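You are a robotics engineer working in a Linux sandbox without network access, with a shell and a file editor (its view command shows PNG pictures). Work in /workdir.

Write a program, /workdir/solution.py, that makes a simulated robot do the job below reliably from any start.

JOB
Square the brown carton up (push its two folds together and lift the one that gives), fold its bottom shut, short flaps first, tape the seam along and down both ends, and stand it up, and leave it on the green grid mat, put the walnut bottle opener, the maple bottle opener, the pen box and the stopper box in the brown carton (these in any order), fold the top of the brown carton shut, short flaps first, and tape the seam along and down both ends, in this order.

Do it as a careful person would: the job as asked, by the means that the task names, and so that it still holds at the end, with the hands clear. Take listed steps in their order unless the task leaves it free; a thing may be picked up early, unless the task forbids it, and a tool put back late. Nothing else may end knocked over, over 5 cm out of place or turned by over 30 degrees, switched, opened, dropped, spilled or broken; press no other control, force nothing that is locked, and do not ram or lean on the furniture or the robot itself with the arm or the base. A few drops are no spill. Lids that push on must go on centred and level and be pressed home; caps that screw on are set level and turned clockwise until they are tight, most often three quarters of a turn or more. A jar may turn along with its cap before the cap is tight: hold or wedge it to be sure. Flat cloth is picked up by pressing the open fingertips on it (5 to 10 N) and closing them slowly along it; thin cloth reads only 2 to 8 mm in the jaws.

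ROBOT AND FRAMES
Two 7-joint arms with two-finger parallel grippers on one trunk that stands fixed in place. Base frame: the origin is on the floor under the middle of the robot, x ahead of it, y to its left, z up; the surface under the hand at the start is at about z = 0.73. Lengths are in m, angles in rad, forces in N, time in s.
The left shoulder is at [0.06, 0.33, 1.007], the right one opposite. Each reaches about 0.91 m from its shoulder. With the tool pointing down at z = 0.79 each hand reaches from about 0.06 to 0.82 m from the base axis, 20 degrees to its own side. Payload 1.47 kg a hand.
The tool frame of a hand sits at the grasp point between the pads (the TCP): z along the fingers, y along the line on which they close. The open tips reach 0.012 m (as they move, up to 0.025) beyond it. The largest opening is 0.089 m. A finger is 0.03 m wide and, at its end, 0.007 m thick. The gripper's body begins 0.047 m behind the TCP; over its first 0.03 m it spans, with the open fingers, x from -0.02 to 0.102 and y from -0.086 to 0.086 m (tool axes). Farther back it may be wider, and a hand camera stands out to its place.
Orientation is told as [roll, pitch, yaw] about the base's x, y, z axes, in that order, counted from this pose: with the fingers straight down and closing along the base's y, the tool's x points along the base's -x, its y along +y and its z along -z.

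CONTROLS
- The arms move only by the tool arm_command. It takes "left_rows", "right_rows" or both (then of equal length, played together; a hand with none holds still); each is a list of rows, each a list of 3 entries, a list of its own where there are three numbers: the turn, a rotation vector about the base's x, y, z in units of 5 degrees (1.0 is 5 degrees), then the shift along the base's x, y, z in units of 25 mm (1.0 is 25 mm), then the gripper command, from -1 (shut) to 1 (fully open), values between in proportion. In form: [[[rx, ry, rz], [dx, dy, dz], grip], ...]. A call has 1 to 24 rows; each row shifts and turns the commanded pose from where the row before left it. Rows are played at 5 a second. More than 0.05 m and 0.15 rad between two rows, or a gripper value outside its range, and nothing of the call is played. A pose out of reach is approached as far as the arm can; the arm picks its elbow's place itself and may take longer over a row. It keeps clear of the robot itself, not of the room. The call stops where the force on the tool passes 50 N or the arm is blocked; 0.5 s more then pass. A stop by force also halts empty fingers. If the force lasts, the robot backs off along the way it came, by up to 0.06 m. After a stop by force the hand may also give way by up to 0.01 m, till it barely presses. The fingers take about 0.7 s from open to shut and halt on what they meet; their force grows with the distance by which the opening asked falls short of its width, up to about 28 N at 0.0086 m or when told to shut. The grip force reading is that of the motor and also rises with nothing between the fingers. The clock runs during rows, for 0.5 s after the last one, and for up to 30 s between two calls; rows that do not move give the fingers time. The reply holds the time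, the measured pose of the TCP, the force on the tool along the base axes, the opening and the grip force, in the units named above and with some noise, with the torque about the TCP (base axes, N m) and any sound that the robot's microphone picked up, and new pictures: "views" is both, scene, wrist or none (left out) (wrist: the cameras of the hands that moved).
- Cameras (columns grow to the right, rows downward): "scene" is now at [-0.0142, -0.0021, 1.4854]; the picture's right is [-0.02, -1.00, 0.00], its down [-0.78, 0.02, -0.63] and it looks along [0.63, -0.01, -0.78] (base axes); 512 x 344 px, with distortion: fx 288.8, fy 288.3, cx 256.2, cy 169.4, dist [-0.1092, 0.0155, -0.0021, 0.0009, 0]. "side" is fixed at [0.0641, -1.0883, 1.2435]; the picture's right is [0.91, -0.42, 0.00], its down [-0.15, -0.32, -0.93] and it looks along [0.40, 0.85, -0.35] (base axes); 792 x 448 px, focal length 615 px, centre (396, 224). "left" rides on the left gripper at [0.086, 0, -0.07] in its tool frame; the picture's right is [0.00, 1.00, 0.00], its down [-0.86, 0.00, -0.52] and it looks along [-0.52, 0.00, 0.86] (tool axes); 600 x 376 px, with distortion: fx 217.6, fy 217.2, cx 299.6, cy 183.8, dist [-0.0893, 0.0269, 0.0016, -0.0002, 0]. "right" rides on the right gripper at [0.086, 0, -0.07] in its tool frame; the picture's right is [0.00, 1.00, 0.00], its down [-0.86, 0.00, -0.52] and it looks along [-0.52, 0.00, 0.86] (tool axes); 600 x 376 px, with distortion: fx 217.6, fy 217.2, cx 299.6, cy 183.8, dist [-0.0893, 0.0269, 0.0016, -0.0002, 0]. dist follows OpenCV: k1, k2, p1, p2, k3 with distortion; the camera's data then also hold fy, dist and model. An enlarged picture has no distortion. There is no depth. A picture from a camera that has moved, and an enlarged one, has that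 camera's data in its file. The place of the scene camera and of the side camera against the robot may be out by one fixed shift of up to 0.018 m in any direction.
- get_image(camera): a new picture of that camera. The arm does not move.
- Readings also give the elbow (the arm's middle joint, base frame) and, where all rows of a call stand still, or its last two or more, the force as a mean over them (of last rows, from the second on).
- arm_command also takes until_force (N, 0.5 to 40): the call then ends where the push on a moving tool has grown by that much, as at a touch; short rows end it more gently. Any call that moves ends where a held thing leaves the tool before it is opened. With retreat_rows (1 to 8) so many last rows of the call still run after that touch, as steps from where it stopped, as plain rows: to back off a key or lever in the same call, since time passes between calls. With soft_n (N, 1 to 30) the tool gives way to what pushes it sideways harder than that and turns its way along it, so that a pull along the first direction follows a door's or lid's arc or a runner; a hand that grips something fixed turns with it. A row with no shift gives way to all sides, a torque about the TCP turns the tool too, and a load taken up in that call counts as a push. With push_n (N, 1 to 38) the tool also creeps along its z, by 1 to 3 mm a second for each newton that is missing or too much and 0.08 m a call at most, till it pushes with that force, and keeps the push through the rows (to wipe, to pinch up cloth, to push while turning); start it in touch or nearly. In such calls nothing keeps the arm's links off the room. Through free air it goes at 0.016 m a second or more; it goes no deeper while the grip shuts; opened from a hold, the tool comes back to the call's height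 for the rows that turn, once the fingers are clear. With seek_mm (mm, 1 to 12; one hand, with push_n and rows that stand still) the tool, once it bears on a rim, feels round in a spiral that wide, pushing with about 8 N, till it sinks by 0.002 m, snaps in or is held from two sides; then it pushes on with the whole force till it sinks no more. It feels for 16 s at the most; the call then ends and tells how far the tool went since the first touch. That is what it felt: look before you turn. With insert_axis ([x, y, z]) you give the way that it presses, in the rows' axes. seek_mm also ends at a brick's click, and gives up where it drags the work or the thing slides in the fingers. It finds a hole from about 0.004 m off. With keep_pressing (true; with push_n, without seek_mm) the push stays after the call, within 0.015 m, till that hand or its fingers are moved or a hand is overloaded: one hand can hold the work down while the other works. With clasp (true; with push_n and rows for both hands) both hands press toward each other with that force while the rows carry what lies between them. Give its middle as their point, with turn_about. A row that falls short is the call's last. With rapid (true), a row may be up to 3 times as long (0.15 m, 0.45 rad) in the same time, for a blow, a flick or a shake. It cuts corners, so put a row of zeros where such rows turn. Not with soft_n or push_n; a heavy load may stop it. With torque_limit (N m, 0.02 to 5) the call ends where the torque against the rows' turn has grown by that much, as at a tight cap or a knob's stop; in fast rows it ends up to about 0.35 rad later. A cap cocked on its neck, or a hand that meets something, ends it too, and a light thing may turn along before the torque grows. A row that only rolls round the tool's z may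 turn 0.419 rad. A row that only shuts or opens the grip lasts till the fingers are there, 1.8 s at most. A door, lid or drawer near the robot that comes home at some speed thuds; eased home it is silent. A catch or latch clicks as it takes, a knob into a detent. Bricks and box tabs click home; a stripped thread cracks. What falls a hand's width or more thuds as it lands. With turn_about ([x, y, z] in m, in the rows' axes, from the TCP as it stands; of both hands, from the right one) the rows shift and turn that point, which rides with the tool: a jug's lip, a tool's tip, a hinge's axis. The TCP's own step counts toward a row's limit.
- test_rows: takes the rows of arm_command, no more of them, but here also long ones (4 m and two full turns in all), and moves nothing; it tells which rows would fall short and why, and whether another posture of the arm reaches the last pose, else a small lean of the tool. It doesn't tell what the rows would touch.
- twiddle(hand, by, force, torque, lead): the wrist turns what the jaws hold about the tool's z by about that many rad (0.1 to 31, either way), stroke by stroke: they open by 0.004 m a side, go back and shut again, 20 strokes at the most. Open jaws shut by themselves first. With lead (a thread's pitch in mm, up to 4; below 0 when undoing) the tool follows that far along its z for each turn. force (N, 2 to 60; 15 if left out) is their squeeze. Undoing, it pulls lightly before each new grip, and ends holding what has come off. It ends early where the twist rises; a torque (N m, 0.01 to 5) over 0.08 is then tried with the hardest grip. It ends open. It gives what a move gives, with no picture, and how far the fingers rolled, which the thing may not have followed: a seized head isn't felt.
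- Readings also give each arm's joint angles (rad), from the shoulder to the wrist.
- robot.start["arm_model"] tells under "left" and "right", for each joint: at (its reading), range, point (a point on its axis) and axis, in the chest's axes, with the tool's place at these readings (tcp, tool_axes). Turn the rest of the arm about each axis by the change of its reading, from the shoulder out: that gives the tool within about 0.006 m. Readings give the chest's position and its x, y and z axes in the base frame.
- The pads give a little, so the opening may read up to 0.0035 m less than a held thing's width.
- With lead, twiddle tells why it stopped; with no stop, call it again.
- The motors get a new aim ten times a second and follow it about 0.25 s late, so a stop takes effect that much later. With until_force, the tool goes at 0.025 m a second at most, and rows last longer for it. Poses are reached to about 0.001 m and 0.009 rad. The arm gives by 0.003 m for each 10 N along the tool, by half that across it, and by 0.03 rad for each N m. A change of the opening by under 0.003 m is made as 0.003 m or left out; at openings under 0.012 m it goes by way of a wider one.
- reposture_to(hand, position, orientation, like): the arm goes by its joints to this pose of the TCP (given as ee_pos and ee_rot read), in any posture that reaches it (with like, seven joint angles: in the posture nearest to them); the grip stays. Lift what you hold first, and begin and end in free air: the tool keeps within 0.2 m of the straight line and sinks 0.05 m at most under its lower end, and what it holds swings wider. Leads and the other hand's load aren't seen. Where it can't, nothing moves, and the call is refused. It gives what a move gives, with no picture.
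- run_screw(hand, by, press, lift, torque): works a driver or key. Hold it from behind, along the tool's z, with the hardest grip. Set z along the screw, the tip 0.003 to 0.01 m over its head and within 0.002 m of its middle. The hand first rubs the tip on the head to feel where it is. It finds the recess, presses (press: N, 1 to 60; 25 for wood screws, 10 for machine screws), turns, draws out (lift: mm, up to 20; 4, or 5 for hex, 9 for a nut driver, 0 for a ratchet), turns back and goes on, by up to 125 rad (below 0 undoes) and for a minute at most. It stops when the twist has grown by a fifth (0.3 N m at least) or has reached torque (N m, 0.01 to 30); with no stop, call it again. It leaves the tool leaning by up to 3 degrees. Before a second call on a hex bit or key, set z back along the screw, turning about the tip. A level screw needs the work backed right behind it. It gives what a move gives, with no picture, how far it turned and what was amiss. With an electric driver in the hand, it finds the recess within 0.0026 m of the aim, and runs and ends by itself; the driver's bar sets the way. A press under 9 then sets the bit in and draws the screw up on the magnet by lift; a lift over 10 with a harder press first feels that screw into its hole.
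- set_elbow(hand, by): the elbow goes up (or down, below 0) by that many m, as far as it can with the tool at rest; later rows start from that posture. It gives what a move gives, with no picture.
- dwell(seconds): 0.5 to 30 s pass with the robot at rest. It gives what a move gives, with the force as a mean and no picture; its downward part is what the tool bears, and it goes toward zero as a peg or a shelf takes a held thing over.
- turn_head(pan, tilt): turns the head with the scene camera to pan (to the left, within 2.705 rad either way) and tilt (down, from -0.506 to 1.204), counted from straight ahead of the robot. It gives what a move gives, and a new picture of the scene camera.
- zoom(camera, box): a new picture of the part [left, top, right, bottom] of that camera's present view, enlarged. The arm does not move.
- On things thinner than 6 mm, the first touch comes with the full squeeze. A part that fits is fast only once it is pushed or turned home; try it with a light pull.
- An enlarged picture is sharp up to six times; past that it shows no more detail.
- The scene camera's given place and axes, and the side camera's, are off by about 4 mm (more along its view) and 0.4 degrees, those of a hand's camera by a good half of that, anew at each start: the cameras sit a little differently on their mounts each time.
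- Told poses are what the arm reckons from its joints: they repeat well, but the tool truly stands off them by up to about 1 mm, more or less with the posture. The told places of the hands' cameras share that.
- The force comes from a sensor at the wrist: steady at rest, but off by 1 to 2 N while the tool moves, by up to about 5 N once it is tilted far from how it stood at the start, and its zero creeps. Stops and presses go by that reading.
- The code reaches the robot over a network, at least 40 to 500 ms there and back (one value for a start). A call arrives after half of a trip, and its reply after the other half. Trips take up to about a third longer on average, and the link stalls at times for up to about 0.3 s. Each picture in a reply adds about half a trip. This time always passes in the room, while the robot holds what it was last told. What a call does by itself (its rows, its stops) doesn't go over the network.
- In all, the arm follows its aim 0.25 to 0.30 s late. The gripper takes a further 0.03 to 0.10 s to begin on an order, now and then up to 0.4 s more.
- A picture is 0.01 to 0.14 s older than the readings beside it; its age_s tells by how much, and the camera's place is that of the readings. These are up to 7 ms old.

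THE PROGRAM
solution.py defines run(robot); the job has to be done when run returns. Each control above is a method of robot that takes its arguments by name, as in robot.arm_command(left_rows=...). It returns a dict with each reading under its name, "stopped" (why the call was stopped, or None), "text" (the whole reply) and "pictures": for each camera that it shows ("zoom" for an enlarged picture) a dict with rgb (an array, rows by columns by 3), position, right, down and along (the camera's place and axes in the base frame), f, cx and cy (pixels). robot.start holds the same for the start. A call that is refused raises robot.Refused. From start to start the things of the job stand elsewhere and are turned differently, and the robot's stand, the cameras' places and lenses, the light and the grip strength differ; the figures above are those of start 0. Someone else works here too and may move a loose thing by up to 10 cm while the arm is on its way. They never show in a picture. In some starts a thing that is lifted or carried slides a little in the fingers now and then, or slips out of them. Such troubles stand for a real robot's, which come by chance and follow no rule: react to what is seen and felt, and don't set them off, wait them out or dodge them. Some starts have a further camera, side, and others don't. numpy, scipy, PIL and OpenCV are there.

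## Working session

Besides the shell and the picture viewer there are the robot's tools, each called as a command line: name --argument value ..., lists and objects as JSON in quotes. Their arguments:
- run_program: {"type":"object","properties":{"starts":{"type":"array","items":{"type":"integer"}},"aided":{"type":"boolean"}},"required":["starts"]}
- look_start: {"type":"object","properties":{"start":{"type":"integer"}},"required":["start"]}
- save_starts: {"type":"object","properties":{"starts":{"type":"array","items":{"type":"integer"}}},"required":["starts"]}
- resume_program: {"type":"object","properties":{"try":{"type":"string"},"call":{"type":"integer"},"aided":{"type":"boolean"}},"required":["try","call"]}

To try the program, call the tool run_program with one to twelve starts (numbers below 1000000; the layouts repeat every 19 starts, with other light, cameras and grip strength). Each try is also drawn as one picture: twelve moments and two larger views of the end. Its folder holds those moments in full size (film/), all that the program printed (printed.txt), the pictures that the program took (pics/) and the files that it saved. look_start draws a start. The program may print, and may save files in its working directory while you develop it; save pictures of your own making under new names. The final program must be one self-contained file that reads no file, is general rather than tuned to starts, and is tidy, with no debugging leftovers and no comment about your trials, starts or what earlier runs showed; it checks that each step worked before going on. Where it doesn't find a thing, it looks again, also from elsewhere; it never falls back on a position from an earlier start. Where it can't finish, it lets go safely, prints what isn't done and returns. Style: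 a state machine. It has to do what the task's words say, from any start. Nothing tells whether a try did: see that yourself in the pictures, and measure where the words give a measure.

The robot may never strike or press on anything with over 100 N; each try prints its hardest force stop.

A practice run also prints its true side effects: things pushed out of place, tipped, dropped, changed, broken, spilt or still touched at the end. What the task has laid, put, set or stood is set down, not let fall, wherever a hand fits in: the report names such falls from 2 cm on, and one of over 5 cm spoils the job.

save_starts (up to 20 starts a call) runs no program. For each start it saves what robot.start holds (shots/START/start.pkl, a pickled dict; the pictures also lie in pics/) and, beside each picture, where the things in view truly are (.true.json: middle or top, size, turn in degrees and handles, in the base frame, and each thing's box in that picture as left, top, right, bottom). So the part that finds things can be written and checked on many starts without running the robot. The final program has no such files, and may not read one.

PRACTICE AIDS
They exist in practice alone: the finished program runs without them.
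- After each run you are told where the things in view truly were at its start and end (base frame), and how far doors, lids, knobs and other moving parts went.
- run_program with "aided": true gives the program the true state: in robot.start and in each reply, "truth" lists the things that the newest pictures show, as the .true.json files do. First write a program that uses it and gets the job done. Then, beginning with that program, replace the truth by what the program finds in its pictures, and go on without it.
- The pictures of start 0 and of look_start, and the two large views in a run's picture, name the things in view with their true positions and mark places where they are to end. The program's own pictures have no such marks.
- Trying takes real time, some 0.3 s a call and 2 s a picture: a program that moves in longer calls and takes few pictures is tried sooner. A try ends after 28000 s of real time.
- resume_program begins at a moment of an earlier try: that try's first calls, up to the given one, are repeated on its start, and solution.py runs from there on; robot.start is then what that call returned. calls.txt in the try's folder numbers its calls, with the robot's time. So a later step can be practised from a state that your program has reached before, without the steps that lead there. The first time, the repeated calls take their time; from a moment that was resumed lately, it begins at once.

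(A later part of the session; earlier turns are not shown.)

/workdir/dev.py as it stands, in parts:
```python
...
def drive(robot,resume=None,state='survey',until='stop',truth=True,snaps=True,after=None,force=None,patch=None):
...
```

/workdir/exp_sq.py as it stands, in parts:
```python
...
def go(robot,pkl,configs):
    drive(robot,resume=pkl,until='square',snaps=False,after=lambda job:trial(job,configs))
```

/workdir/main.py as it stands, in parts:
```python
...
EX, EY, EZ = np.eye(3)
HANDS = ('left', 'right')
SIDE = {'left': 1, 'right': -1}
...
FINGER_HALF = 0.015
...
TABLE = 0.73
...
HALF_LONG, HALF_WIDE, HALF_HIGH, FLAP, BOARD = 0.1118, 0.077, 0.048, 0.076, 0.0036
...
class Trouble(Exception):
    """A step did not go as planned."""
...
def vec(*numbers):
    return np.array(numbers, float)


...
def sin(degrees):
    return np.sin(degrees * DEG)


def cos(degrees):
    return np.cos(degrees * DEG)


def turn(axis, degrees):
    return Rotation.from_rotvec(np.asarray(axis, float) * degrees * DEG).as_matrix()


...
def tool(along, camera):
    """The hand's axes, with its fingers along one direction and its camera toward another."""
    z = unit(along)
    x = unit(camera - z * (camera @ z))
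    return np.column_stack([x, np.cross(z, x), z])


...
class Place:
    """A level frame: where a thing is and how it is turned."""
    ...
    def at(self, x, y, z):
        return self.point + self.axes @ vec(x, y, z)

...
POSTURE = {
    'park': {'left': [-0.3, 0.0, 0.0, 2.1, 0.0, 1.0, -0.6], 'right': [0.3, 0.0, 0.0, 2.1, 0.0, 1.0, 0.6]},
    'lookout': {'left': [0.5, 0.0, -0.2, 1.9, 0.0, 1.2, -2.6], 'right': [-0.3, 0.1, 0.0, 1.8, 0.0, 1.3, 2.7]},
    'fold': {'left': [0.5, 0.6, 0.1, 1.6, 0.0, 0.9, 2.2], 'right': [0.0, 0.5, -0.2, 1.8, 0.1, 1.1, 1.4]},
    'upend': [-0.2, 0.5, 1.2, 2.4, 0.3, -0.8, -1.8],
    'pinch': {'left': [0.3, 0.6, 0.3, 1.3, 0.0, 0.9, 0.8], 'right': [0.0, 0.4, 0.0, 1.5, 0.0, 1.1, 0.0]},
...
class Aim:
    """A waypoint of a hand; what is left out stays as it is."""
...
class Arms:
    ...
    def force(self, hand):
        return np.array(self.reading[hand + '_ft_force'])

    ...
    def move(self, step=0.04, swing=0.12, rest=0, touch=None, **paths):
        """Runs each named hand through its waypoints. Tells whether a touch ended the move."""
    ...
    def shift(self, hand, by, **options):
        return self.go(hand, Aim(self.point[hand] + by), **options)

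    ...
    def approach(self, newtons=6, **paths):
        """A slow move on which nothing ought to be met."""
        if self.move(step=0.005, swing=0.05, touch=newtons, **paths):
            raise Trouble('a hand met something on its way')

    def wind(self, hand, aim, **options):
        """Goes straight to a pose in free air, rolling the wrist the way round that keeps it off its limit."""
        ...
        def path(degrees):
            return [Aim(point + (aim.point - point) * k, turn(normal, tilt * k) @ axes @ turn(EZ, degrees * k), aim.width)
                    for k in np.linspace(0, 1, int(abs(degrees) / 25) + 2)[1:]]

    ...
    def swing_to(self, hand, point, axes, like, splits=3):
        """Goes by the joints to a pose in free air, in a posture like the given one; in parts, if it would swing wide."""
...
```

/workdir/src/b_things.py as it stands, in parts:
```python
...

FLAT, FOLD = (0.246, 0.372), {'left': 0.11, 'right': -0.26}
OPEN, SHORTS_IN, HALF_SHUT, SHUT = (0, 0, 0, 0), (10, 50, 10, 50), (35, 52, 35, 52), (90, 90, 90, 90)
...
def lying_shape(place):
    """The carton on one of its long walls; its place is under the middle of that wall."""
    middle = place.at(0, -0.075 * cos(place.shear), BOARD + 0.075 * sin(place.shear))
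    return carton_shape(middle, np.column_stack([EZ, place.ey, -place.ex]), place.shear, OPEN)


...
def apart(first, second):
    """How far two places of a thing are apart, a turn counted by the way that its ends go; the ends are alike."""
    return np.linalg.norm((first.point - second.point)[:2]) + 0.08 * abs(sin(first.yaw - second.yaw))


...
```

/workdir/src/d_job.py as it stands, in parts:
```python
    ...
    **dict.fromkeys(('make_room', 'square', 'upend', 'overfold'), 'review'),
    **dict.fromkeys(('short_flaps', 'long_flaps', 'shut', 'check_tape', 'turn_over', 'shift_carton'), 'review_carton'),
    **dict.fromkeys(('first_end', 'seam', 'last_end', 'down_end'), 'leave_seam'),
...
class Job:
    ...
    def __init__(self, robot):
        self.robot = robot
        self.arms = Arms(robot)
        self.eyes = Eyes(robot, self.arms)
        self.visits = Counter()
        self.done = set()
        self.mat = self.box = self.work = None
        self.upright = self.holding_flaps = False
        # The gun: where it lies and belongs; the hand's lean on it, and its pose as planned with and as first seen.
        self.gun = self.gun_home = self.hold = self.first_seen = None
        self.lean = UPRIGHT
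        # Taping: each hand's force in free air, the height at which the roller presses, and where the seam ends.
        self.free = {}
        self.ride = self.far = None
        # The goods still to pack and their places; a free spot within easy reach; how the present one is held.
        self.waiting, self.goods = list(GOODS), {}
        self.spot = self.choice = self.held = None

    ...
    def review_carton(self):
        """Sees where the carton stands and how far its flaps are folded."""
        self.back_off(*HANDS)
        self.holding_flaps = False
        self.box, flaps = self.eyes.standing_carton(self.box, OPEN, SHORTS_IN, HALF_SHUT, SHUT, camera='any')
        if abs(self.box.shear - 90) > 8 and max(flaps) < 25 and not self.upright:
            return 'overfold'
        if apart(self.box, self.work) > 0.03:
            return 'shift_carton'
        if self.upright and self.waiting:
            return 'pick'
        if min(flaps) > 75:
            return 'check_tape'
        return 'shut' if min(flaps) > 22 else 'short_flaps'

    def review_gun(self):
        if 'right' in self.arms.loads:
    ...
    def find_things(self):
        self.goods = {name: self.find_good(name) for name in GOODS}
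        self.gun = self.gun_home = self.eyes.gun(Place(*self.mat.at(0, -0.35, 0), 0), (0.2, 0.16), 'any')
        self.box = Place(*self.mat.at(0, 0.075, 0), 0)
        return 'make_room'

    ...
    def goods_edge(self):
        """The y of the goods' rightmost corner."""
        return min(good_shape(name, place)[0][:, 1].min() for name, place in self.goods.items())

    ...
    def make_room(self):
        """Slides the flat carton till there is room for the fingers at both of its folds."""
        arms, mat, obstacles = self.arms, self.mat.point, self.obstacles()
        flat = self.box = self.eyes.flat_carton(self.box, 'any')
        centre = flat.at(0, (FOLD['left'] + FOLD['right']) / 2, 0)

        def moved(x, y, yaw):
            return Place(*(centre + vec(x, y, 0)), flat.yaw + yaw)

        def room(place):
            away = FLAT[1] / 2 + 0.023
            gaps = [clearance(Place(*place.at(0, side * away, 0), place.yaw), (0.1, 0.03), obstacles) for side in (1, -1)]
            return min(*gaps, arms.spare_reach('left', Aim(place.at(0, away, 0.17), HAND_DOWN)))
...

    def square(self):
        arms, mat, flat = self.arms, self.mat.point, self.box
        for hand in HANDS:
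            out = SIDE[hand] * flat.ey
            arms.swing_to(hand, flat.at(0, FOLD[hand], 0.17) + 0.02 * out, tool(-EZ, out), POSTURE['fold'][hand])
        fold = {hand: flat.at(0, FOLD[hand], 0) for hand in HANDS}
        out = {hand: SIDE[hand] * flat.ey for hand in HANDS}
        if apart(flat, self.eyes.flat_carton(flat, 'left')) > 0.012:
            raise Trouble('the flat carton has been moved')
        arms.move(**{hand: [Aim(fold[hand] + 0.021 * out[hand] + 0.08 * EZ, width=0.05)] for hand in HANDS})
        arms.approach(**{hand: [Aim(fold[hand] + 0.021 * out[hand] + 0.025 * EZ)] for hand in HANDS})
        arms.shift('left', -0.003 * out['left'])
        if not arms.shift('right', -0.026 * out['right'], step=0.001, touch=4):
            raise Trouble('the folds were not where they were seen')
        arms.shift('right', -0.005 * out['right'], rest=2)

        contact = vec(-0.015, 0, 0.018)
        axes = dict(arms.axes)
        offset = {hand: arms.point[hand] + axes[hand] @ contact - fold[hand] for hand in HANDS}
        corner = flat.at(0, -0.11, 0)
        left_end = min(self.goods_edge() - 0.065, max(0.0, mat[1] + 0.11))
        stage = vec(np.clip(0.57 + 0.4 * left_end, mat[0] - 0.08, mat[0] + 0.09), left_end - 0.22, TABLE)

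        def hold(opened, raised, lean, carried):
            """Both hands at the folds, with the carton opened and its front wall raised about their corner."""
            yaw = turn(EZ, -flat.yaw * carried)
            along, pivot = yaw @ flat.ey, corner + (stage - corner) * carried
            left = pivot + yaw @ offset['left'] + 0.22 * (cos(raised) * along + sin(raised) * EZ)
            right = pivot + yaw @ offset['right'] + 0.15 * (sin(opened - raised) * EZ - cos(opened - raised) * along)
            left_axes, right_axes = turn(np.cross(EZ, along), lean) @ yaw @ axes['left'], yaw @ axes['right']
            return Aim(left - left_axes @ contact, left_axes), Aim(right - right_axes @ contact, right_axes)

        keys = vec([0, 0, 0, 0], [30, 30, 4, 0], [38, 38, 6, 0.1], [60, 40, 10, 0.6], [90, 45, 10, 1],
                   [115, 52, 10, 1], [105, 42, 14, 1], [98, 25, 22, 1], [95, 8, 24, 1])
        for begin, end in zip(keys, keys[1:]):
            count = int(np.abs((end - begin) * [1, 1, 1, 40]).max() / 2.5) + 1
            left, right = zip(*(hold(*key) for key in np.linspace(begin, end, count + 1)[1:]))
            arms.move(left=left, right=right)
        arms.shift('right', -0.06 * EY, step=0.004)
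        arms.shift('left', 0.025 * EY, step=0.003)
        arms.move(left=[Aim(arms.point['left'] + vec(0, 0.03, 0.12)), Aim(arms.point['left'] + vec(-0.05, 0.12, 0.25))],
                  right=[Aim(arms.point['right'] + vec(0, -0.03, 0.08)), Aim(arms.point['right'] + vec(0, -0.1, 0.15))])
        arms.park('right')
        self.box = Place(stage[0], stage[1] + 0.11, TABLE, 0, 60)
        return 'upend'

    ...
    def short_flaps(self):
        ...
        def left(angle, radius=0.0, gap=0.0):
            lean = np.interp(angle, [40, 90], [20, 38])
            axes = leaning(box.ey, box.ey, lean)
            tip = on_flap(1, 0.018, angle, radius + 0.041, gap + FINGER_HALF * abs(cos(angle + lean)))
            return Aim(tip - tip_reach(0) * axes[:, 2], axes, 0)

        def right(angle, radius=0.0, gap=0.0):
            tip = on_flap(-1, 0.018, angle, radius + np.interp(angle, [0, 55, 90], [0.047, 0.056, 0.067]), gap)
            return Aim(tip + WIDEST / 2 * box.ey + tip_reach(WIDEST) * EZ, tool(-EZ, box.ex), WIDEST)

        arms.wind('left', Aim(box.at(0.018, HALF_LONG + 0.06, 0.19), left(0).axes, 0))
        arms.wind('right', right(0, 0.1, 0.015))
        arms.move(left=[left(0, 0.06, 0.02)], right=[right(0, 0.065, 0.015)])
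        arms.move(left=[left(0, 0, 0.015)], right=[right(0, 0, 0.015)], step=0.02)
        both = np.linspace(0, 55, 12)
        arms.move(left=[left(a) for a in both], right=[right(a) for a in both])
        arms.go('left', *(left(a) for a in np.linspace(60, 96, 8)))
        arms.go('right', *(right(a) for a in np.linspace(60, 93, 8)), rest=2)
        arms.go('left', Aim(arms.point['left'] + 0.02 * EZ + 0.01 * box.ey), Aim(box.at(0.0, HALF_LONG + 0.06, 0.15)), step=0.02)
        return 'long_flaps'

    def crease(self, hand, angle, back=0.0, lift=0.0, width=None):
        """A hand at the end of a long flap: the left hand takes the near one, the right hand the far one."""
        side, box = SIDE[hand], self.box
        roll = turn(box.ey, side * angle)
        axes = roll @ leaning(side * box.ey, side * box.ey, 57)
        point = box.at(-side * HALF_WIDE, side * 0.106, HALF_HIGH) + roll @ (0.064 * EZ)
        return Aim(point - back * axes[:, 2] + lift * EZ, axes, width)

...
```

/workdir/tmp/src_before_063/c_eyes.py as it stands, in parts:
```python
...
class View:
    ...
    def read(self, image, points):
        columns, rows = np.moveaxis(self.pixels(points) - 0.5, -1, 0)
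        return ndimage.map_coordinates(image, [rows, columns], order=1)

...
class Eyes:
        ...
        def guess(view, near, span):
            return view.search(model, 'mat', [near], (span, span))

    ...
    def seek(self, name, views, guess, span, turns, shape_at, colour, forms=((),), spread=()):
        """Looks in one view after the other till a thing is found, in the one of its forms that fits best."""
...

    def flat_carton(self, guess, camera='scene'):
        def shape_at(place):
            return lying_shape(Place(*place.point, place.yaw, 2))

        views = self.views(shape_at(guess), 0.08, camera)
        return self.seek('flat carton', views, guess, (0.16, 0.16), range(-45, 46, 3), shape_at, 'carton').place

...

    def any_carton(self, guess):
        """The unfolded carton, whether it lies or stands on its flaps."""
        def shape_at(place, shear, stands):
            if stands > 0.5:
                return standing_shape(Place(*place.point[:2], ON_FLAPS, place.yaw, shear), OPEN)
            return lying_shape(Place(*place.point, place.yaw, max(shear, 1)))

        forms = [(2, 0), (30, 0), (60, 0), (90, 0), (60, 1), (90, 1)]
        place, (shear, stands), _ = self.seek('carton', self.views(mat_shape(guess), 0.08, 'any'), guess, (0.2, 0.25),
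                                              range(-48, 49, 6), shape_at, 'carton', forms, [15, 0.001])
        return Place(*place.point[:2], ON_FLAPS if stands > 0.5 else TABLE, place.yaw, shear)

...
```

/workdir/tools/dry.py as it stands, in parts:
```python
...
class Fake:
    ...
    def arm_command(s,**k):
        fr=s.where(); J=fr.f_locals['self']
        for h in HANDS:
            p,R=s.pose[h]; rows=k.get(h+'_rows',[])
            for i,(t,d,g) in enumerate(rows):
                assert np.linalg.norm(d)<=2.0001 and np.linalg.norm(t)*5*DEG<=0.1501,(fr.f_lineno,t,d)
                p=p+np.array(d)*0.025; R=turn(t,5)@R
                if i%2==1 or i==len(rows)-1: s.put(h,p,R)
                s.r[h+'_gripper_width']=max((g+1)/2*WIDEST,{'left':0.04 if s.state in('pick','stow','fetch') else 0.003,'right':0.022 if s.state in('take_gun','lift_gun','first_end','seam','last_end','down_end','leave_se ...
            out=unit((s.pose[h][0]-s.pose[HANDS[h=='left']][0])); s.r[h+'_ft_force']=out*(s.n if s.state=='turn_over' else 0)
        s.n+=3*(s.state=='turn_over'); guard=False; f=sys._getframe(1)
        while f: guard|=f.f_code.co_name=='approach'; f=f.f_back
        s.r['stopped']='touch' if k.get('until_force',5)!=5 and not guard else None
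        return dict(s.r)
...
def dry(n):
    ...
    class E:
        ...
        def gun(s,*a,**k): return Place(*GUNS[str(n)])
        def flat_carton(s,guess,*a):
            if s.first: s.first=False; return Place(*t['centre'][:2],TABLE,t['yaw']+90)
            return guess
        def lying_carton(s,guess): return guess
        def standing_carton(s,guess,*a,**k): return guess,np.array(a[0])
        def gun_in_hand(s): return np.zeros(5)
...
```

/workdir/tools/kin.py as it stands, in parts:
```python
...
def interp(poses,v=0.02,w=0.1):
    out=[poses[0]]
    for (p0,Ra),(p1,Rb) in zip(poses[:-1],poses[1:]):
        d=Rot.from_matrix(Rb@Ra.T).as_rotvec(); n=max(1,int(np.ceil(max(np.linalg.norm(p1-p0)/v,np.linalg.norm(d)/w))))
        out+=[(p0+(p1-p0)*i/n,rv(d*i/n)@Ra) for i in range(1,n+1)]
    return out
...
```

```bash
cd /workdir; cat > solution.py <<'E'
import sys; sys.path.insert(0,'/workdir')
from exp_sq import *
def run(robot): go(robot,'/workdir/runs/061_start72/m017_square.pkl',[(0,0,0,0.02)])
E
cat runs/062_start72/printed.txt | cut -c1-400
```

```text
cfg 17,4,0,0: 7N/2.0 9N/2.0 11N/2.0 12N/2.0 14N/2.0 16N/2.0 18N/2.0 20N/2.0 22N/2.0 23N/2.0 21N/29.8 -> 3.5
cfg 17,4,0,0.01: 4N/22.8 -> 3.8
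cfg 8,0,0,0: 4N/18.5 -> 5.9
cfg 4,0,0,0: 5N/12.7 -> 6.2
cfg 8,-5,-5,0.01: 3N/20.4 -> 6.4
cfg 8,-8,-8,0.01: 3N/19.6 -> 6.8
cfg 17,4,10,0.01: 4N/27.8 -> 6.4
cfg 25,4,0,0.01: 5N/30.6 -> 6.5
cfg 17,4,0,0: 4N/26.8 -> 7.0
real 137
```

resume_program --try "061_start72" --call 17 --aided true

```text
start 72: the program ran to its end; ended at 62 s after 23 calls; force stops 0; side effects: none; picture: runs/065_start72/film.png
truly, at the start (base frame, m): brown carton middle [0.588, -0.135, 0.732], turned -90.0 degrees; green grid mat top [0.588, -0.21, 0.73], turned -90.0 degrees; walnut bottle opener middle [0.578, 0.137, 0.741], turned -4.0 degrees; brown carton inside top [0.546, -0.135, 0.808], turned -90.0 degrees; maple bottle opener middle [0.493, 0.168, 0.741], turned -161.0 degrees; pen box middle [0.653, 0.105, 0.743], turned -180.0 degrees; stopper box middle [0.766, 0.155, 0.749], turned -45.0 degrees; brown carton back bottom flap middle [0.502, -0.285, 0.741], turned to 0.0 degrees (shut 90.0, open 0.0); brown carton right bottom flap middle [0.506, -0.32, 0.734], turned to -0.0 degrees (shut 90.0, open 0.0); brown carton back wall middle [0.588, -0.285, 0.741], turned to 178.0 degrees (shut 90.0, open 0.0); brown carton front bottom flap middle [0.502, -0.135, 0.732], turned to 0.0 degrees (shut 90.0, open 0.0); brown carton right wall middle [0.588, -0.32, 0.734], turned to 2.0 degrees (shut 90.0, open 0.0); brown carton left bottom flap middle [0.506, -0.1, 0.738], turned to 0.0 degrees (shut 90.0, open 0.0); brown carton left wall middle [0.588, -0.1, 0.738], turned to 2.0 degrees (shut 90.0, open 0.0); brown carton back top flap middle [0.674, -0.285, 0.741], turned to 0.0 degrees (shut 90.0, open 0.0); brown carton right top flap middle [0.67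, -0.32, 0.734], turned to -0.0 degrees (shut 90.0, open 0.0)
truly, at the end (base frame, m): brown carton middle [0.588, -0.129, 0.732], turned -90.0 degrees; green grid mat top [0.588, -0.21, 0.73], turned -90.0 degrees; walnut bottle opener middle [0.578, 0.137, 0.741], turned -4.0 degrees; brown carton inside top [0.546, -0.129, 0.808], turned -90.0 degrees; maple bottle opener middle [0.493, 0.168, 0.741], turned -161.0 degrees; pen box middle [0.653, 0.105, 0.743], turned -180.0 degrees; stopper box middle [0.766, 0.155, 0.749], turned -45.0 degrees; red tape gun middle [0.612, -0.523, 0.759], turned 5.0 degrees; brown carton left wall middle [0.588, -0.094, 0.738], turned to 2.0 degrees (shut 90.0, open 0.0); brown carton right wall middle [0.588, -0.315, 0.734], turned to 2.0 degrees (shut 90.0, open 0.0); brown carton left top flap middle [0.67, -0.094, 0.738], turned to 0.0 degrees (shut 90.0, open 0.0); brown carton left bottom flap middle [0.505, -0.094, 0.738], turned to 0.0 degrees (shut 90.0, open 0.0); brown carton right top flap middle [0.67, -0.314, 0.734], turned to -0.0 degrees (shut 90.0, open 0.0); brown carton back wall middle [0.588, -0.279, 0.741], turned to 178.0 degrees (shut 90.0, open 0.0); brown carton right bottom flap middle [0.506, -0.315, 0.734], turned to -0.0 degrees (shut 90.0, open 0.0); brown carton front top flap middle [0.674, -0.129, 0.732], turned to 0.0 degrees (shut 90.0, open 0.0)
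truly, parts that move: brown carton back bottom flap turns from 90 (shut) to 0 (open) degrees: 0 at the start, 0 to 0 on the way, 0 at the end; brown carton right bottom flap turns from 90 (shut) to 0 (open) degrees: -0 at the start, -0 to -0 on the way, -0 at the end; brown carton back wall turns from 90 (shut) to 0 (open) degrees: 178 at the start, 165.6 to 178 on the way, 178 at the end; brown carton front bottom flap turns from 90 (shut) to 0 (open) degrees: 0 at the start, 0 to 0 on the way, 0 at the end; brown carton right wall turns from 90 (shut) to 0 (open) degrees: 2 at the start, 2 to 14.4 on the way, 2 at the end; brown carton left bottom flap turns from 90 (shut) to 0 (open) degrees: 0 at the start, 0 to 0 on the way, 0 at the end; brown carton left wall turns from 90 (shut) to 0 (open) degrees: 2 at the start, 2 to 14.4 on the way, 2 at the end; brown carton back top flap turns from 90 (shut) to 0 (open) degrees: 0 at the start, 0 to 0 on the way, 0 at the end
cfg 0,0,0,0.02: 5N/2.0 6N/2.0 8N/2.0 10N/2.0 12N/2.0 13N/2.0 15N/2.0 17N/2.0 18N/2.0 20N/2.0 20N/14.4 -> 2.0
real 36
```

```bash
cd /workdir
python3 - <<'E'
p='src/c_eyes.py'; s=open(p).read()
a=s.index("    def flat_carton(self"); b=s.index("    def any_carton(self")
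s=s[:a]+'''    def lying_carton(self, guess, camera='scene'):
        """The carton on a long wall. The more it is thought to be open, the freer is its shear."""
        def shape_at(place, shear):
            return lying_shape(Place(*place.point, place.yaw, shear))

        views = self.views(lying_shape(guess), 0.08, camera)
        place, form, _ = self.seek('lying carton', views, guess, (0.16, 0.16), range(-45, 46, 3), shape_at, 'carton',
                                   [[guess.shear]], [np.clip(guess.shear - FLAT_SHEAR, 0.01, 15)])
        return Place(*place.point, place.yaw, max(form[0], FLAT_SHEAR))

'''+s[b:]
s=s.replace("forms = [(2, 0), (30, 0), (60, 0), (90, 0), (60, 1), (90, 1)]","forms = [(FLAT_SHEAR, 0), (15, 0), (30, 0), (60, 0), (90, 0), (60, 1), (90, 1)]")
s=s.replace("ON_FLAPS if stands > 0.5 else TABLE, place.yaw, shear)","ON_FLAPS if stands > 0.5 else TABLE, place.yaw, max(shear, FLAT_SHEAR))")
open(p,'w').write(s)

p='src/b_things.py'; s=open(p).read()
s=s.replace("FLAT, FOLD = (0.246, 0.372), {'left': 0.11, 'right': -0.26}","FLAT, FLAT_SHEAR = (0.246, 0.372), 2")
open(p,'w').write(s)

p='src/d_job.py'; s=open(p).read()
s=s.replace("self.box = Place(*self.mat.at(0, 0.075, 0), 0)","self.box = Place(*self.mat.at(0, 0.075, 0), 0, FLAT_SHEAR)")
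s=s.replace("""self.eyes.flat_carton(self.box, 'any')
        centre = flat.at(0, (FOLD['left'] + FOLD['right']) / 2, 0)""","""self.eyes.lying_carton(self.box, 'any')
        centre = flat.at(0, -0.075, 0)""")
a=s.index("    def square(self):"); b=s.index("        arms.shift('right', -0.06 * EY, step=0.004)")
s=s[:a]+'''    def square(self):
        """Pushes the folds together with the sides of the fingers till the carton gives, and opens it past square."""
        arms, mat, flat = self.arms, self.mat.point, self.box
        corner = flat.at(0, -0.11, 0)
        fold = {'left': flat.at(0, 0.11, 0), 'right': corner + 0.15 * (sin(flat.shear) * EZ - cos(flat.shear) * flat.ey)}
        out = {hand: SIDE[hand] * flat.ey for hand in HANDS}
        beside = {hand: vec(*fold[hand][:2], max(TABLE, fold[hand][2] - 0.012)) + 0.021 * out[hand] for hand in HANDS}
        for hand in HANDS:
            arms.swing_to(hand, beside[hand] + 0.17 * EZ, tool(-EZ, out[hand]), POSTURE['fold'][hand])
        if apart(flat, self.eyes.lying_carton(flat, 'left')) > 0.012:
            raise Trouble('the flat carton has been moved')
        arms.move(**{hand: [Aim(beside[hand] + 0.08 * EZ, width=0.05)] for hand in HANDS})
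        arms.approach(**{hand: [Aim(beside[hand] + 0.025 * EZ)] for hand in HANDS})
        arms.shift('left', -0.003 * out['left'])
        if not arms.shift('right', -0.026 * out['right'], step=0.001, touch=4):
            raise Trouble('the folds were not where they were seen')
        arms.shift('right', -0.005 * out['right'], rest=2)

        contact = vec(-0.015, 0, 0.018)
        axes = dict(arms.axes)
        offset = {hand: arms.point[hand] + axes[hand] @ contact - fold[hand] for hand in HANDS}
        left_end = min(self.goods_edge() - 0.065, max(0.0, mat[1] + 0.11))
        stage = vec(np.clip(0.57 + 0.4 * left_end, mat[0] - 0.08, mat[0] + 0.09), left_end - 0.22, TABLE)

        def hold(opened, raised, lean, carried):
            """Both hands at the folds, with the carton opened and its front wall raised about their corner."""
            yaw = turn(EZ, -flat.yaw * carried)
            along, pivot = yaw @ flat.ey, corner + (stage - corner) * carried
            left = pivot + yaw @ offset['left'] + 0.22 * (cos(raised) * along + sin(raised) * EZ)
            right = pivot + yaw @ offset['right'] + 0.15 * (sin(opened - raised) * EZ - cos(opened - raised) * along)
            left_axes, right_axes = turn(np.cross(EZ, along), lean) @ yaw @ axes['left'], yaw @ axes['right']
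            return Aim(left - left_axes @ contact, left_axes), Aim(right - right_axes @ contact, right_axes)

        def through(*keys):
            for begin, end in zip(vec(*keys), vec(*keys)[1:]):
                count = int(np.abs((end - begin) * [1, 1, 1, 40]).max() / 2.5) + 1
                left, right = zip(*(hold(*key) for key in np.linspace(begin, end, count + 1)[1:]))
                arms.move(left=left, right=right)
            return np.linalg.norm(arms.force('left'))

        # The carton gives most readily while its folds are about level; if it holds out, they are rocked.
        shut, level = (flat.shear, 0, 0, 0), (52, 22, 0, 0)
        if through(shut, level) > 16 and through(level, (58, 18, 0, 0), (58, 30, 0, 0), level) > 16:
            through(level, shut)
            raise Trouble('the carton did not give')
        through(level, (65, 36, 8, 0.5), (90, 45, 10, 1), (115, 52, 10, 1), (105, 42, 14, 1), (98, 25, 22, 1), (95, 8, 24, 1))
'''+s[b:]

s=s.replace("radius + 0.041, gap + FINGER_HALF","radius + np.interp(angle, [0, 55], [0.06, 0.041]), gap + FINGER_HALF")
s=s.replace("[0.047, 0.056, 0.067]","[0.065, 0.056, 0.067]")
a=s.index("        arms.wind('right', right(0, 0.1, 0.015))"); b=s.index("        arms.go('left', Aim(arms.point['left'] + 0.02 * EZ + 0.01 * box.ey)")
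s=s[:a]+'''        arms.wind('right', right(0, 0.082, 0.015))
        arms.move(left=[left(0, 0.042, 0.02)], right=[right(0, 0.047, 0.015)])
        arms.move(left=[left(0, 0, 0.015)], right=[right(0, 0, 0.015)], step=0.02)
        both = np.linspace(0, 55, 12)
        if arms.move(left=[left(a) for a in both], right=[right(a) for a in both], touch=12):
            self.barred = True
            raise Trouble('the short flaps are barred')
        arms.go('left', *(left(a) for a in np.linspace(60, 96, 8)))
        arms.go('right', *(right(a) for a in np.linspace(60, 93, 8)), rest=2)
'''+s[b:]
s=s.replace('''    def crease(self, hand,''','''    def straighten(self):
        """Bends each long flap back a little, since one that leans in bars the way of the short ones."""
        arms, box = self.arms, self.box
        self.barred = False

        def pinch(side, angle, lift=0.0, width=None):
            roll = turn(box.ey, -side * angle)
            return Aim(box.at(side * HALF_WIDE, 0, HALF_HIGH) + roll @ ((FLAP + lift) * EZ), roll @ tool(-EZ, -box.ey), width)

        above = pinch(1, 0, 0.07)
        arms.swing_to('right', above.point, above.axes, POSTURE['fold']['right'])
        for side in (1, -1):
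            arms.go('right', pinch(side, 0, 0.07, 0.05), pinch(side, 0), Aim(width=0, rows=5), pinch(side, -16), pinch(side, -3),
                    Aim(width=0.05, rows=4), pinch(side, 0, 0.07), step=0.02, swing=0.05)
        return 'review_carton'

    def crease(self, hand,''')
s=s.replace("self.upright = self.holding_flaps = False","self.upright = self.barred = self.holding_flaps = False")
s=s.replace("('short_flaps', 'long_flaps', 'shut', 'check_tape', 'turn_over', 'shift_carton')","('short_flaps', 'straighten', 'long_flaps', 'shut', 'check_tape', 'turn_over', 'shift_carton')")
s=s.replace("""            return 'check_tape'
        return 'shut' if min(flaps) > 22 else 'short_flaps'""","""            return 'check_tape'
        if min(flaps) > 22:
            return 'shut'
        return 'straighten' if self.barred else 'short_flaps'""")
open(p,'w').write(s)
p='tools/dry.py'; s=open(p).read()
s=s.replace("""        def flat_carton(s,guess,*a):
            if s.first: s.first=False; return Place(*t['centre'][:2],TABLE,t['yaw']+90)
            return guess
        def lying_carton(s,guess): return guess
""","""        def lying_carton(s,guess,*a):
            if s.first: s.first=False; return Place(*t['centre'][:2],TABLE,t['yaw']+90,2)
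            return guess
""").replace("k.get('until_force',5)!=5","k.get('until_force',5) not in(5,12)")
open(p,'w').write(s)
E
grep -n "FOLD\|flat_carton" src/*.py dev.py tools/*.py | head; python3 tools/build.py; python3 tools/dry.py 0 2 7 10 14 15; ls runs/061_start63 | grep '^m6' | head -5
```

```text
tools/rv.py:13:        elif n=='flat carton': e.flat_carton(g)
0 [ 0.55 -0.15] 39 [] 
2 [ 0.596 -0.192] 42 ['drag', 'fetch sto'] square:1052 lreach -0.003; square:1055 lreach 0.007; square:1086 lreach -0.004; square:1089 lreach 0.002; upend:1118 lreach 0.003; upend:1120 lreach 0.005; last_end:1372 lreach 0.006; leave_seam:1399 lreach 0.007; picksto:1548 lreach 0.005; picksto:1549 lreach 0.005; picksto:1553 lreach 0.005; stowsto:1610 lreach 0.006; stowsto:1569 lreach 0.006; stowsto:1570 lreach 0.006; stowsto:1575 lreach 0.007; stowsto:1616 lreach 0.006
7 [ 0.596 -0.15 ] 40 ['drag'] 
10 [ 0.528 -0.1  ] 43 ['drag'] 
14 [ 0.55 -0.15] 40 ['drag'] 
15 [ 0.55 -0.15] 41 ['fetch sto'] 
m605_review_carton.pkl
m610_short_flaps.pkl
m617_review_carton.pkl
m622_short_flaps.pkl
m629_review_carton.pkl
```

```bash
cd /workdir; cat > solution.py <<'E'
import sys; sys.path.insert(0,'/workdir')
from dev import *
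def run(robot): drive(robot,resume='/workdir/runs/061_start63/m610_short_flaps.pkl',until='take_gun',snaps=True)
E
```

```text
(no output)
```

resume_program --try "061_start63" --call 610 --aided true

```text
start 63: the program ran to its end; ended at 1353 s after 50 calls; force stops 1, the hardest at 58 N; side effects: carton back top is still touched; carton front top is still touched; picture: runs/066_start63/film.png
truly, at the start (base frame, m): brown carton middle [0.548, -0.13, 0.732], turned -67.0 degrees; green grid mat top [0.538, -0.21, 0.73], turned -90.0 degrees; walnut bottle opener middle [0.474, 0.089, 0.741], turned -154.0 degrees; brown carton inside top [0.509, -0.147, 0.808], turned -67.0 degrees; maple bottle opener middle [0.463, 0.24, 0.741], turned 170.0 degrees; pen box middle [0.575, 0.112, 0.743], turned -167.0 degrees; stopper box middle [0.829, 0.031, 0.749], turned -12.0 degrees; brown carton left bottom flap middle [0.458, -0.13, 0.738], turned to 0.0 degrees (shut 90.0, open 0.0); brown carton left top flap middle [0.61, -0.066, 0.738], turned to 0.0 degrees (shut 90.0, open 0.0); brown carton front bottom flap middle [0.468, -0.164, 0.732], turned to 0.0 degrees (shut 90.0, open 0.0); brown carton left wall middle [0.534, -0.098, 0.738], turned to 2.0 degrees (shut 90.0, open 0.0); brown carton back bottom flap middle [0.526, -0.302, 0.741], turned to 0.0 degrees (shut 90.0, open 0.0); brown carton front top flap middle [0.628, -0.097, 0.732], turned to 0.0 degrees (shut 90.0, open 0.0); brown carton right bottom flap middle [0.544, -0.333, 0.734], turned to -0.0 degrees (shut 90.0, open 0.0); brown carton back wall middle [0.606, -0.268, 0.741], turned to 178.0 degrees (shut 90.0, open 0.0); brown carton back top flap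 middle [0.686, -0.235, 0.741], turned to 0.0 degrees (shut 90.0, open 0.0)
truly, at the end (base frame, m): brown carton middle [0.637, -0.136, 0.78], turned -78.0 degrees; walnut bottle opener middle [0.56, -0.197, 0.77], turned -165.0 degrees; maple bottle opener middle [0.565, -0.193, 0.748], turned -161.0 degrees; pen box middle [0.506, -0.187, 0.757], turned -88.0 degrees; stopper box middle [0.581, -0.104, 0.756], turned -73.0 degrees; brown carton left top flap middle [0.547, -0.079, 0.824], turned to 90.0 degrees (shut 90.0, open 0.0); brown carton left wall middle [0.539, -0.042, 0.78], turned to 89.8 degrees (shut 90.0, open 0.0); brown carton front top flap middle [0.6, -0.144, 0.828], turned to 90.3 degrees (shut 90.0, open 0.0); brown carton back top flap middle [0.524, -0.159, 0.828], turned to 90.3 degrees (shut 90.0, open 0.0); brown carton left bottom flap middle [0.547, -0.079, 0.735], turned to 89.7 degrees (shut 90.0, open 0.0); brown carton back wall middle [0.486, -0.167, 0.78], turned to 90.2 degrees (shut 90.0, open 0.0); brown carton front bottom flap middle [0.6, -0.144, 0.732], turned to 89.9 degrees (shut 90.0, open 0.0); brown carton back bottom flap middle [0.524, -0.159, 0.732], turned to 89.9 degrees (shut 90.0, open 0.0); brown carton right top flap middle [0.576, -0.224, 0.824], turned to 90.0 degrees (shut 90.0, open 0.0); brown carton right bottom flap middle [0.576, -0.224, 0.735], turned to 89.7 degrees (shut 90.0, open 0.0); brown carton right wall middle [0.584, -0.261, 0.78], turned to 89.8 degrees (shut 90.0, open 0.0)
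truly, parts that move: brown carton left bottom flap turns from 90 (shut) to 0 (open) degrees: 0 at the start, 0 to 90 on the way, 89.7 at the end; brown carton left top flap turns from 90 (shut) to 0 (open) degrees: 0 at the start, -1.1 to 90.7 on the way, 90 at the end; brown carton front bottom flap turns from 90 (shut) to 0 (open) degrees: 0 at the start, 0 to 90.3 on the way, 89.9 at the end; brown carton left wall turns from 90 (shut) to 0 (open) degrees: 2 at the start, 2 to 89.9 on the way, 89.8 at the end; brown carton back bottom flap turns from 90 (shut) to 0 (open) degrees: 0 at the start, 0 to 90.3 on the way, 89.9 at the end; brown carton front top flap turns from 90 (shut) to 0 (open) degrees: 0 at the start, -2.8 to 90.3 on the way, 90.3 at the end; brown carton right bottom flap turns from 90 (shut) to 0 (open) degrees: -0 at the start, -0 to 90 on the way, 89.7 at the end; brown carton back wall turns from 90 (shut) to 0 (open) degrees: 178 at the start, 90.1 to 178 on the way, 90.2 at the end
610:short_flaps !! short_flaps: the short flaps are barred
617:review_carton 623:straighten 629:review_carton 635:short_flaps 645:long_flaps 654:shut real 106
```

```bash
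cd /workdir; W=250 tools/lg | sed -E 's/ (bb|fb|lb|rb|lw)(89|90)\??//g; s/\[(sto|pen|map|wal) at [^]]*\][^]]*\]//g' | head -50; grep -n "limit\|stopped" runs/066_start63/calls.txt | cut -c1-200 | tail -5
```

```text
== short_flaps
   see standing carton scene 1 q0.98 [90, 2, 1, -1, 1] err [20.   1.5] -2.7 sh90
612 short_flaps:1173 t1238 L[0.546 0.021 0.97] F[-0.5 -0.1 -0.1] w0 bt3 r7? c[0.64, -0.136, 0.78] y-78.0 t90
613 short_flaps:1174 t1241 R[0.6 -0.231 0.984] F[-0.2 0.6 -0.7] w89 
614 short_flaps:1175 t1243 L[0.549 0.005 0.95] F[-0.2 -0.2 -0.1] w0 R[0.6 -0.229 0.949] F[-0.2 0.1 -0.6] w89 
615 short_flaps:1176 t1244 L[0.55 0.0 0.908] F[-0.1 -0.4 -0.2] w0 R[0.6 -0.229 0.901] F[-0.2 0.2 -0.6] w89 
616 short_flaps:1178 t1246 L[0.556 -0.017 0.907] F[-0.1 0.3 0.0] w0 R[0.597 -0.213 0.901] F[-0.2 -0.8 -0.4] w89 bt3 r7? c[0.641, -0.136, 0.78] y-79.0 t90  stopped in row 5 (left hand): the fo
!! short_flaps: the short flaps are barred
== review_carton
618 back_off:882 t1248 L[0.557 -0.016 0.907] F[-0.6 2.4 0.4] w20 R[0.597 -0.213 0.901] F[-0.1 -0.7 -0.9] w89 bt3 r7? c[0.639, -0.135, 0.78] y-78.0 t90 
619 back_off:886 t1250 L[0.554 -0.004 1.04] F[-0.1 -0.4 0.0] w20 R[0.597 -0.212 1.039] F[0.1 0.3 -0.9] w89 
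620 back_off:887 t1255 L[0.36 0.52 1.12] F[0.0 0.2 -0.3] w20 q[-0.4 -0.4 -0.1 2.0 -0.1 1.6 -0.5] e[-0.0 0.31 1.3] 
621 back_off:887 t1256 R[0.359 -0.561 1.121] F[-0.1 0.3 -0.9] w89 q[0.0 -0.4 -0.5 1.9 -0.2 1.6 -0.5] e[-0.01 -0.36 1.3] 
   see standing carton scene 1 q0.98 [90, 0, 1, -1, 2] err [-0.2  0.9] -0.2 sh90
== straighten
624 straighten:1196 t1262 R[0.64 -0.135 0.974] F[-0.2 0.4 -1.3] w89 q[0.4 0.5 -0.1 1.4 0.0 1.3 1.7] e[0.23 -0.27 1.24] 
625 straighten:1198 t1268 R[0.643 -0.135 0.905] F[-0.2 0.4 -0.8] w50 bt3 r7? c[0.641, -0.135, 0.78] y-78.0 t90
626 straighten:1198 t1270 R[0.639 -0.135 0.975] F[-0.1 0.4 -0.7] w50 
627 straighten:1198 t1276 R[0.471 -0.171 0.902] F[0.8 0.2 0.0] w4 bt-11 r7? c[0.638, -0.136, 0.781] y-78.0 t91 
628 straighten:1198 t1279 R[0.488 -0.168 0.975] F[-0.4 0.8 -0.6] w50 r7? c[0.638, -0.136, 0.78] y-78.0 t90 
== review_carton
630 back_off:882 t1281 L[0.36 0.52 1.12] F[0.3 0.3 -0.5] w40 R[0.488 -0.168 0.974] F[0.0 0.5 -0.9] w70 
631 back_off:886 t1283 R[0.488 -0.168 1.04] F[0.2 0.5 -1.0] w70 
632 back_off:887 t1284 L[0.36 0.52 1.12] F[0.4 0.4 -0.3] w40 q[-0.4 -0.4 -0.1 2.0 -0.1 1.6 -0.5] e[-0.0 0.31 1.3] 
633 back_off:887 t1287 R[0.36 -0.56 1.121] F[-0.2 0.3 -0.8] w70 q[0.1 -0.4 -0.5 1.9 -0.2 1.6 -0.5] e[-0.01 -0.36 1.3] 
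   see standing carton scene 1 q0.99 [90, -2, 1, -1, 1] err [-0.3  0.9] -0.1 sh90
== short_flaps
   see standing carton scene 1 q0.99 [90, -2, 1, -1, 1] err [-0.2  1. ] -0.1 sh90
637 short_flaps:1173 t1295 L[0.544 0.021 0.97] F[-0.3 0.0 -0.3] w0 
638 short_flaps:1174 t1299 R[0.596 -0.231 0.984] F[0.1 0.4 -0.4] w89 
639 short_flaps:1175 t1300 L[0.548 0.005 0.951] F[-0.2 0.1 0.0] w0 R[0.597 -0.23 0.948] F[0.1 0.4 -0.5] w89 
640 short_flaps:1176 t1301 L[0.548 -0.0 0.907] F[-0.2 -0.2 -0.3] w0 R[0.596 -0.23 0.901] F[0.2 0.3 -0.8] w89 
641 short_flaps:1178 t1305 L[0.562 -0.059 0.878] F[-0.2 0.7 4.0] w0 R[0.585 -0.169 0.872] F[0.4 -0.5 3.3] w89 lt51 rt52 r7? c[0.638, -0.136, 0.78] y-78.0 t90 
642 short_flaps:1181 t1307 L[0.563 -0.063 0.856] F[-1.0 2.7 6.1] w0 lt85 rt53 r7? c[0.638, -0.136, 0.78] y-78.0 t90 
643 short_flaps:1182 t1310 l3N R[0.58 -0.148 0.837] F[-0.1 -3.2 4.3] w89 lt90 rt90 r7? c[0.638, -0.136, 0.78] y-78.0 t90 
644 short_flaps:1183 t1312 L[0.526 0.016 0.931] F[-0.3 -1.1 0.0] w0 r3N  
== long_flaps
646 long_flaps:1216 t1316 L[0.484 -0.06 0.89] F[-1.2 -1.8 2.2] w4 r3N bt17 lt90 rt91 r7? c[0.637, -0.135, 0.78] y-78.0 t90 
647 long_flaps:1217 t1319 L[0.524 -0.052 0.853] F[3.7 -1.1 3.5] w4 r3N bt67 lt90 rt91 r7? c[0.637, -0.135, 0.78] y-78.0 t90 
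648 long_flaps:1215 t1324 l4N R[0.64 -0.242 0.949] F[0.0 2.7 0.7] w70 bt67 lt88 rt88 r7? c[0.637, -0.135, 0.78] y-78.0 t90 
649 long_flaps:1216 t1328 R[0.639 -0.243 0.888] F[1.4 2.4 1.9] w4 bt67 ft17 lt88 rt88 r7? c[0.636, -0.136, 0.78] y-78.0 t90   [pen at [505, -187, 757] y-76 t
650 long_flaps:1217 t1330 l4N R[0.601 -0.251 0.852] F[0.2 0.8 4.1] w4 bt67 ft67 lt88 rt88 r7? c[0.637, -0.136, 0.78] y-78.0 t90 
651 long_flaps:1218 t1332 L[0.508 -0.055 0.876] F[0.2 0.1 1.7] w4 R[0.616 -0.248 0.875] F[1.4 1.9 2.1] w4 bt42 ft42 lt86 rt86 r7? c[0.637, -0.136, 0.78] y-78.0 t90
652 long_flaps:1219 t1335 L[0.521 0.016 0.908] F[1.6 -1.1 0.9] w30 R[0.602 -0.319 0.907] F[0.5 2.2 1.2] w30 bt35 ft32 lt85 rt85 r7? c[0.637, -0.136, 0.78] y-78.0 t90 
653 long_flaps:1220 t1340 L[0.511 0.082 0.981] F[-0.4 -0.9 -0.3] w30 R[0.612 -0.385 0.979] F[-0.6 1.4 -0.4] w30 
== shut
   see standing carton scene 1 q0.98 [90, 34, 64, 32, 63] err [-0.2  0.9] -0.3 sh90
656 shut:1234 t1346 L[0.547 -0.082 0.935] F[-0.1 -0.6 0.0] w89 
657 shut:1236 t1350 L[0.546 -0.076 0.859] F[0.3 -0.8 9.4] w40 bt88 ft87 lt89 rt89 r7? c[0.637, -0.136, 0.78] y-78.0 t90 
658 press_flaps:1242 t1351 L[0.546 -0.076 0.857] F[0.0 -0.5 12.2] w40 bt90 ft89 lt89 rt89 r7? c[0.637, -0.136, 0.78] y-78.0 t90 
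```

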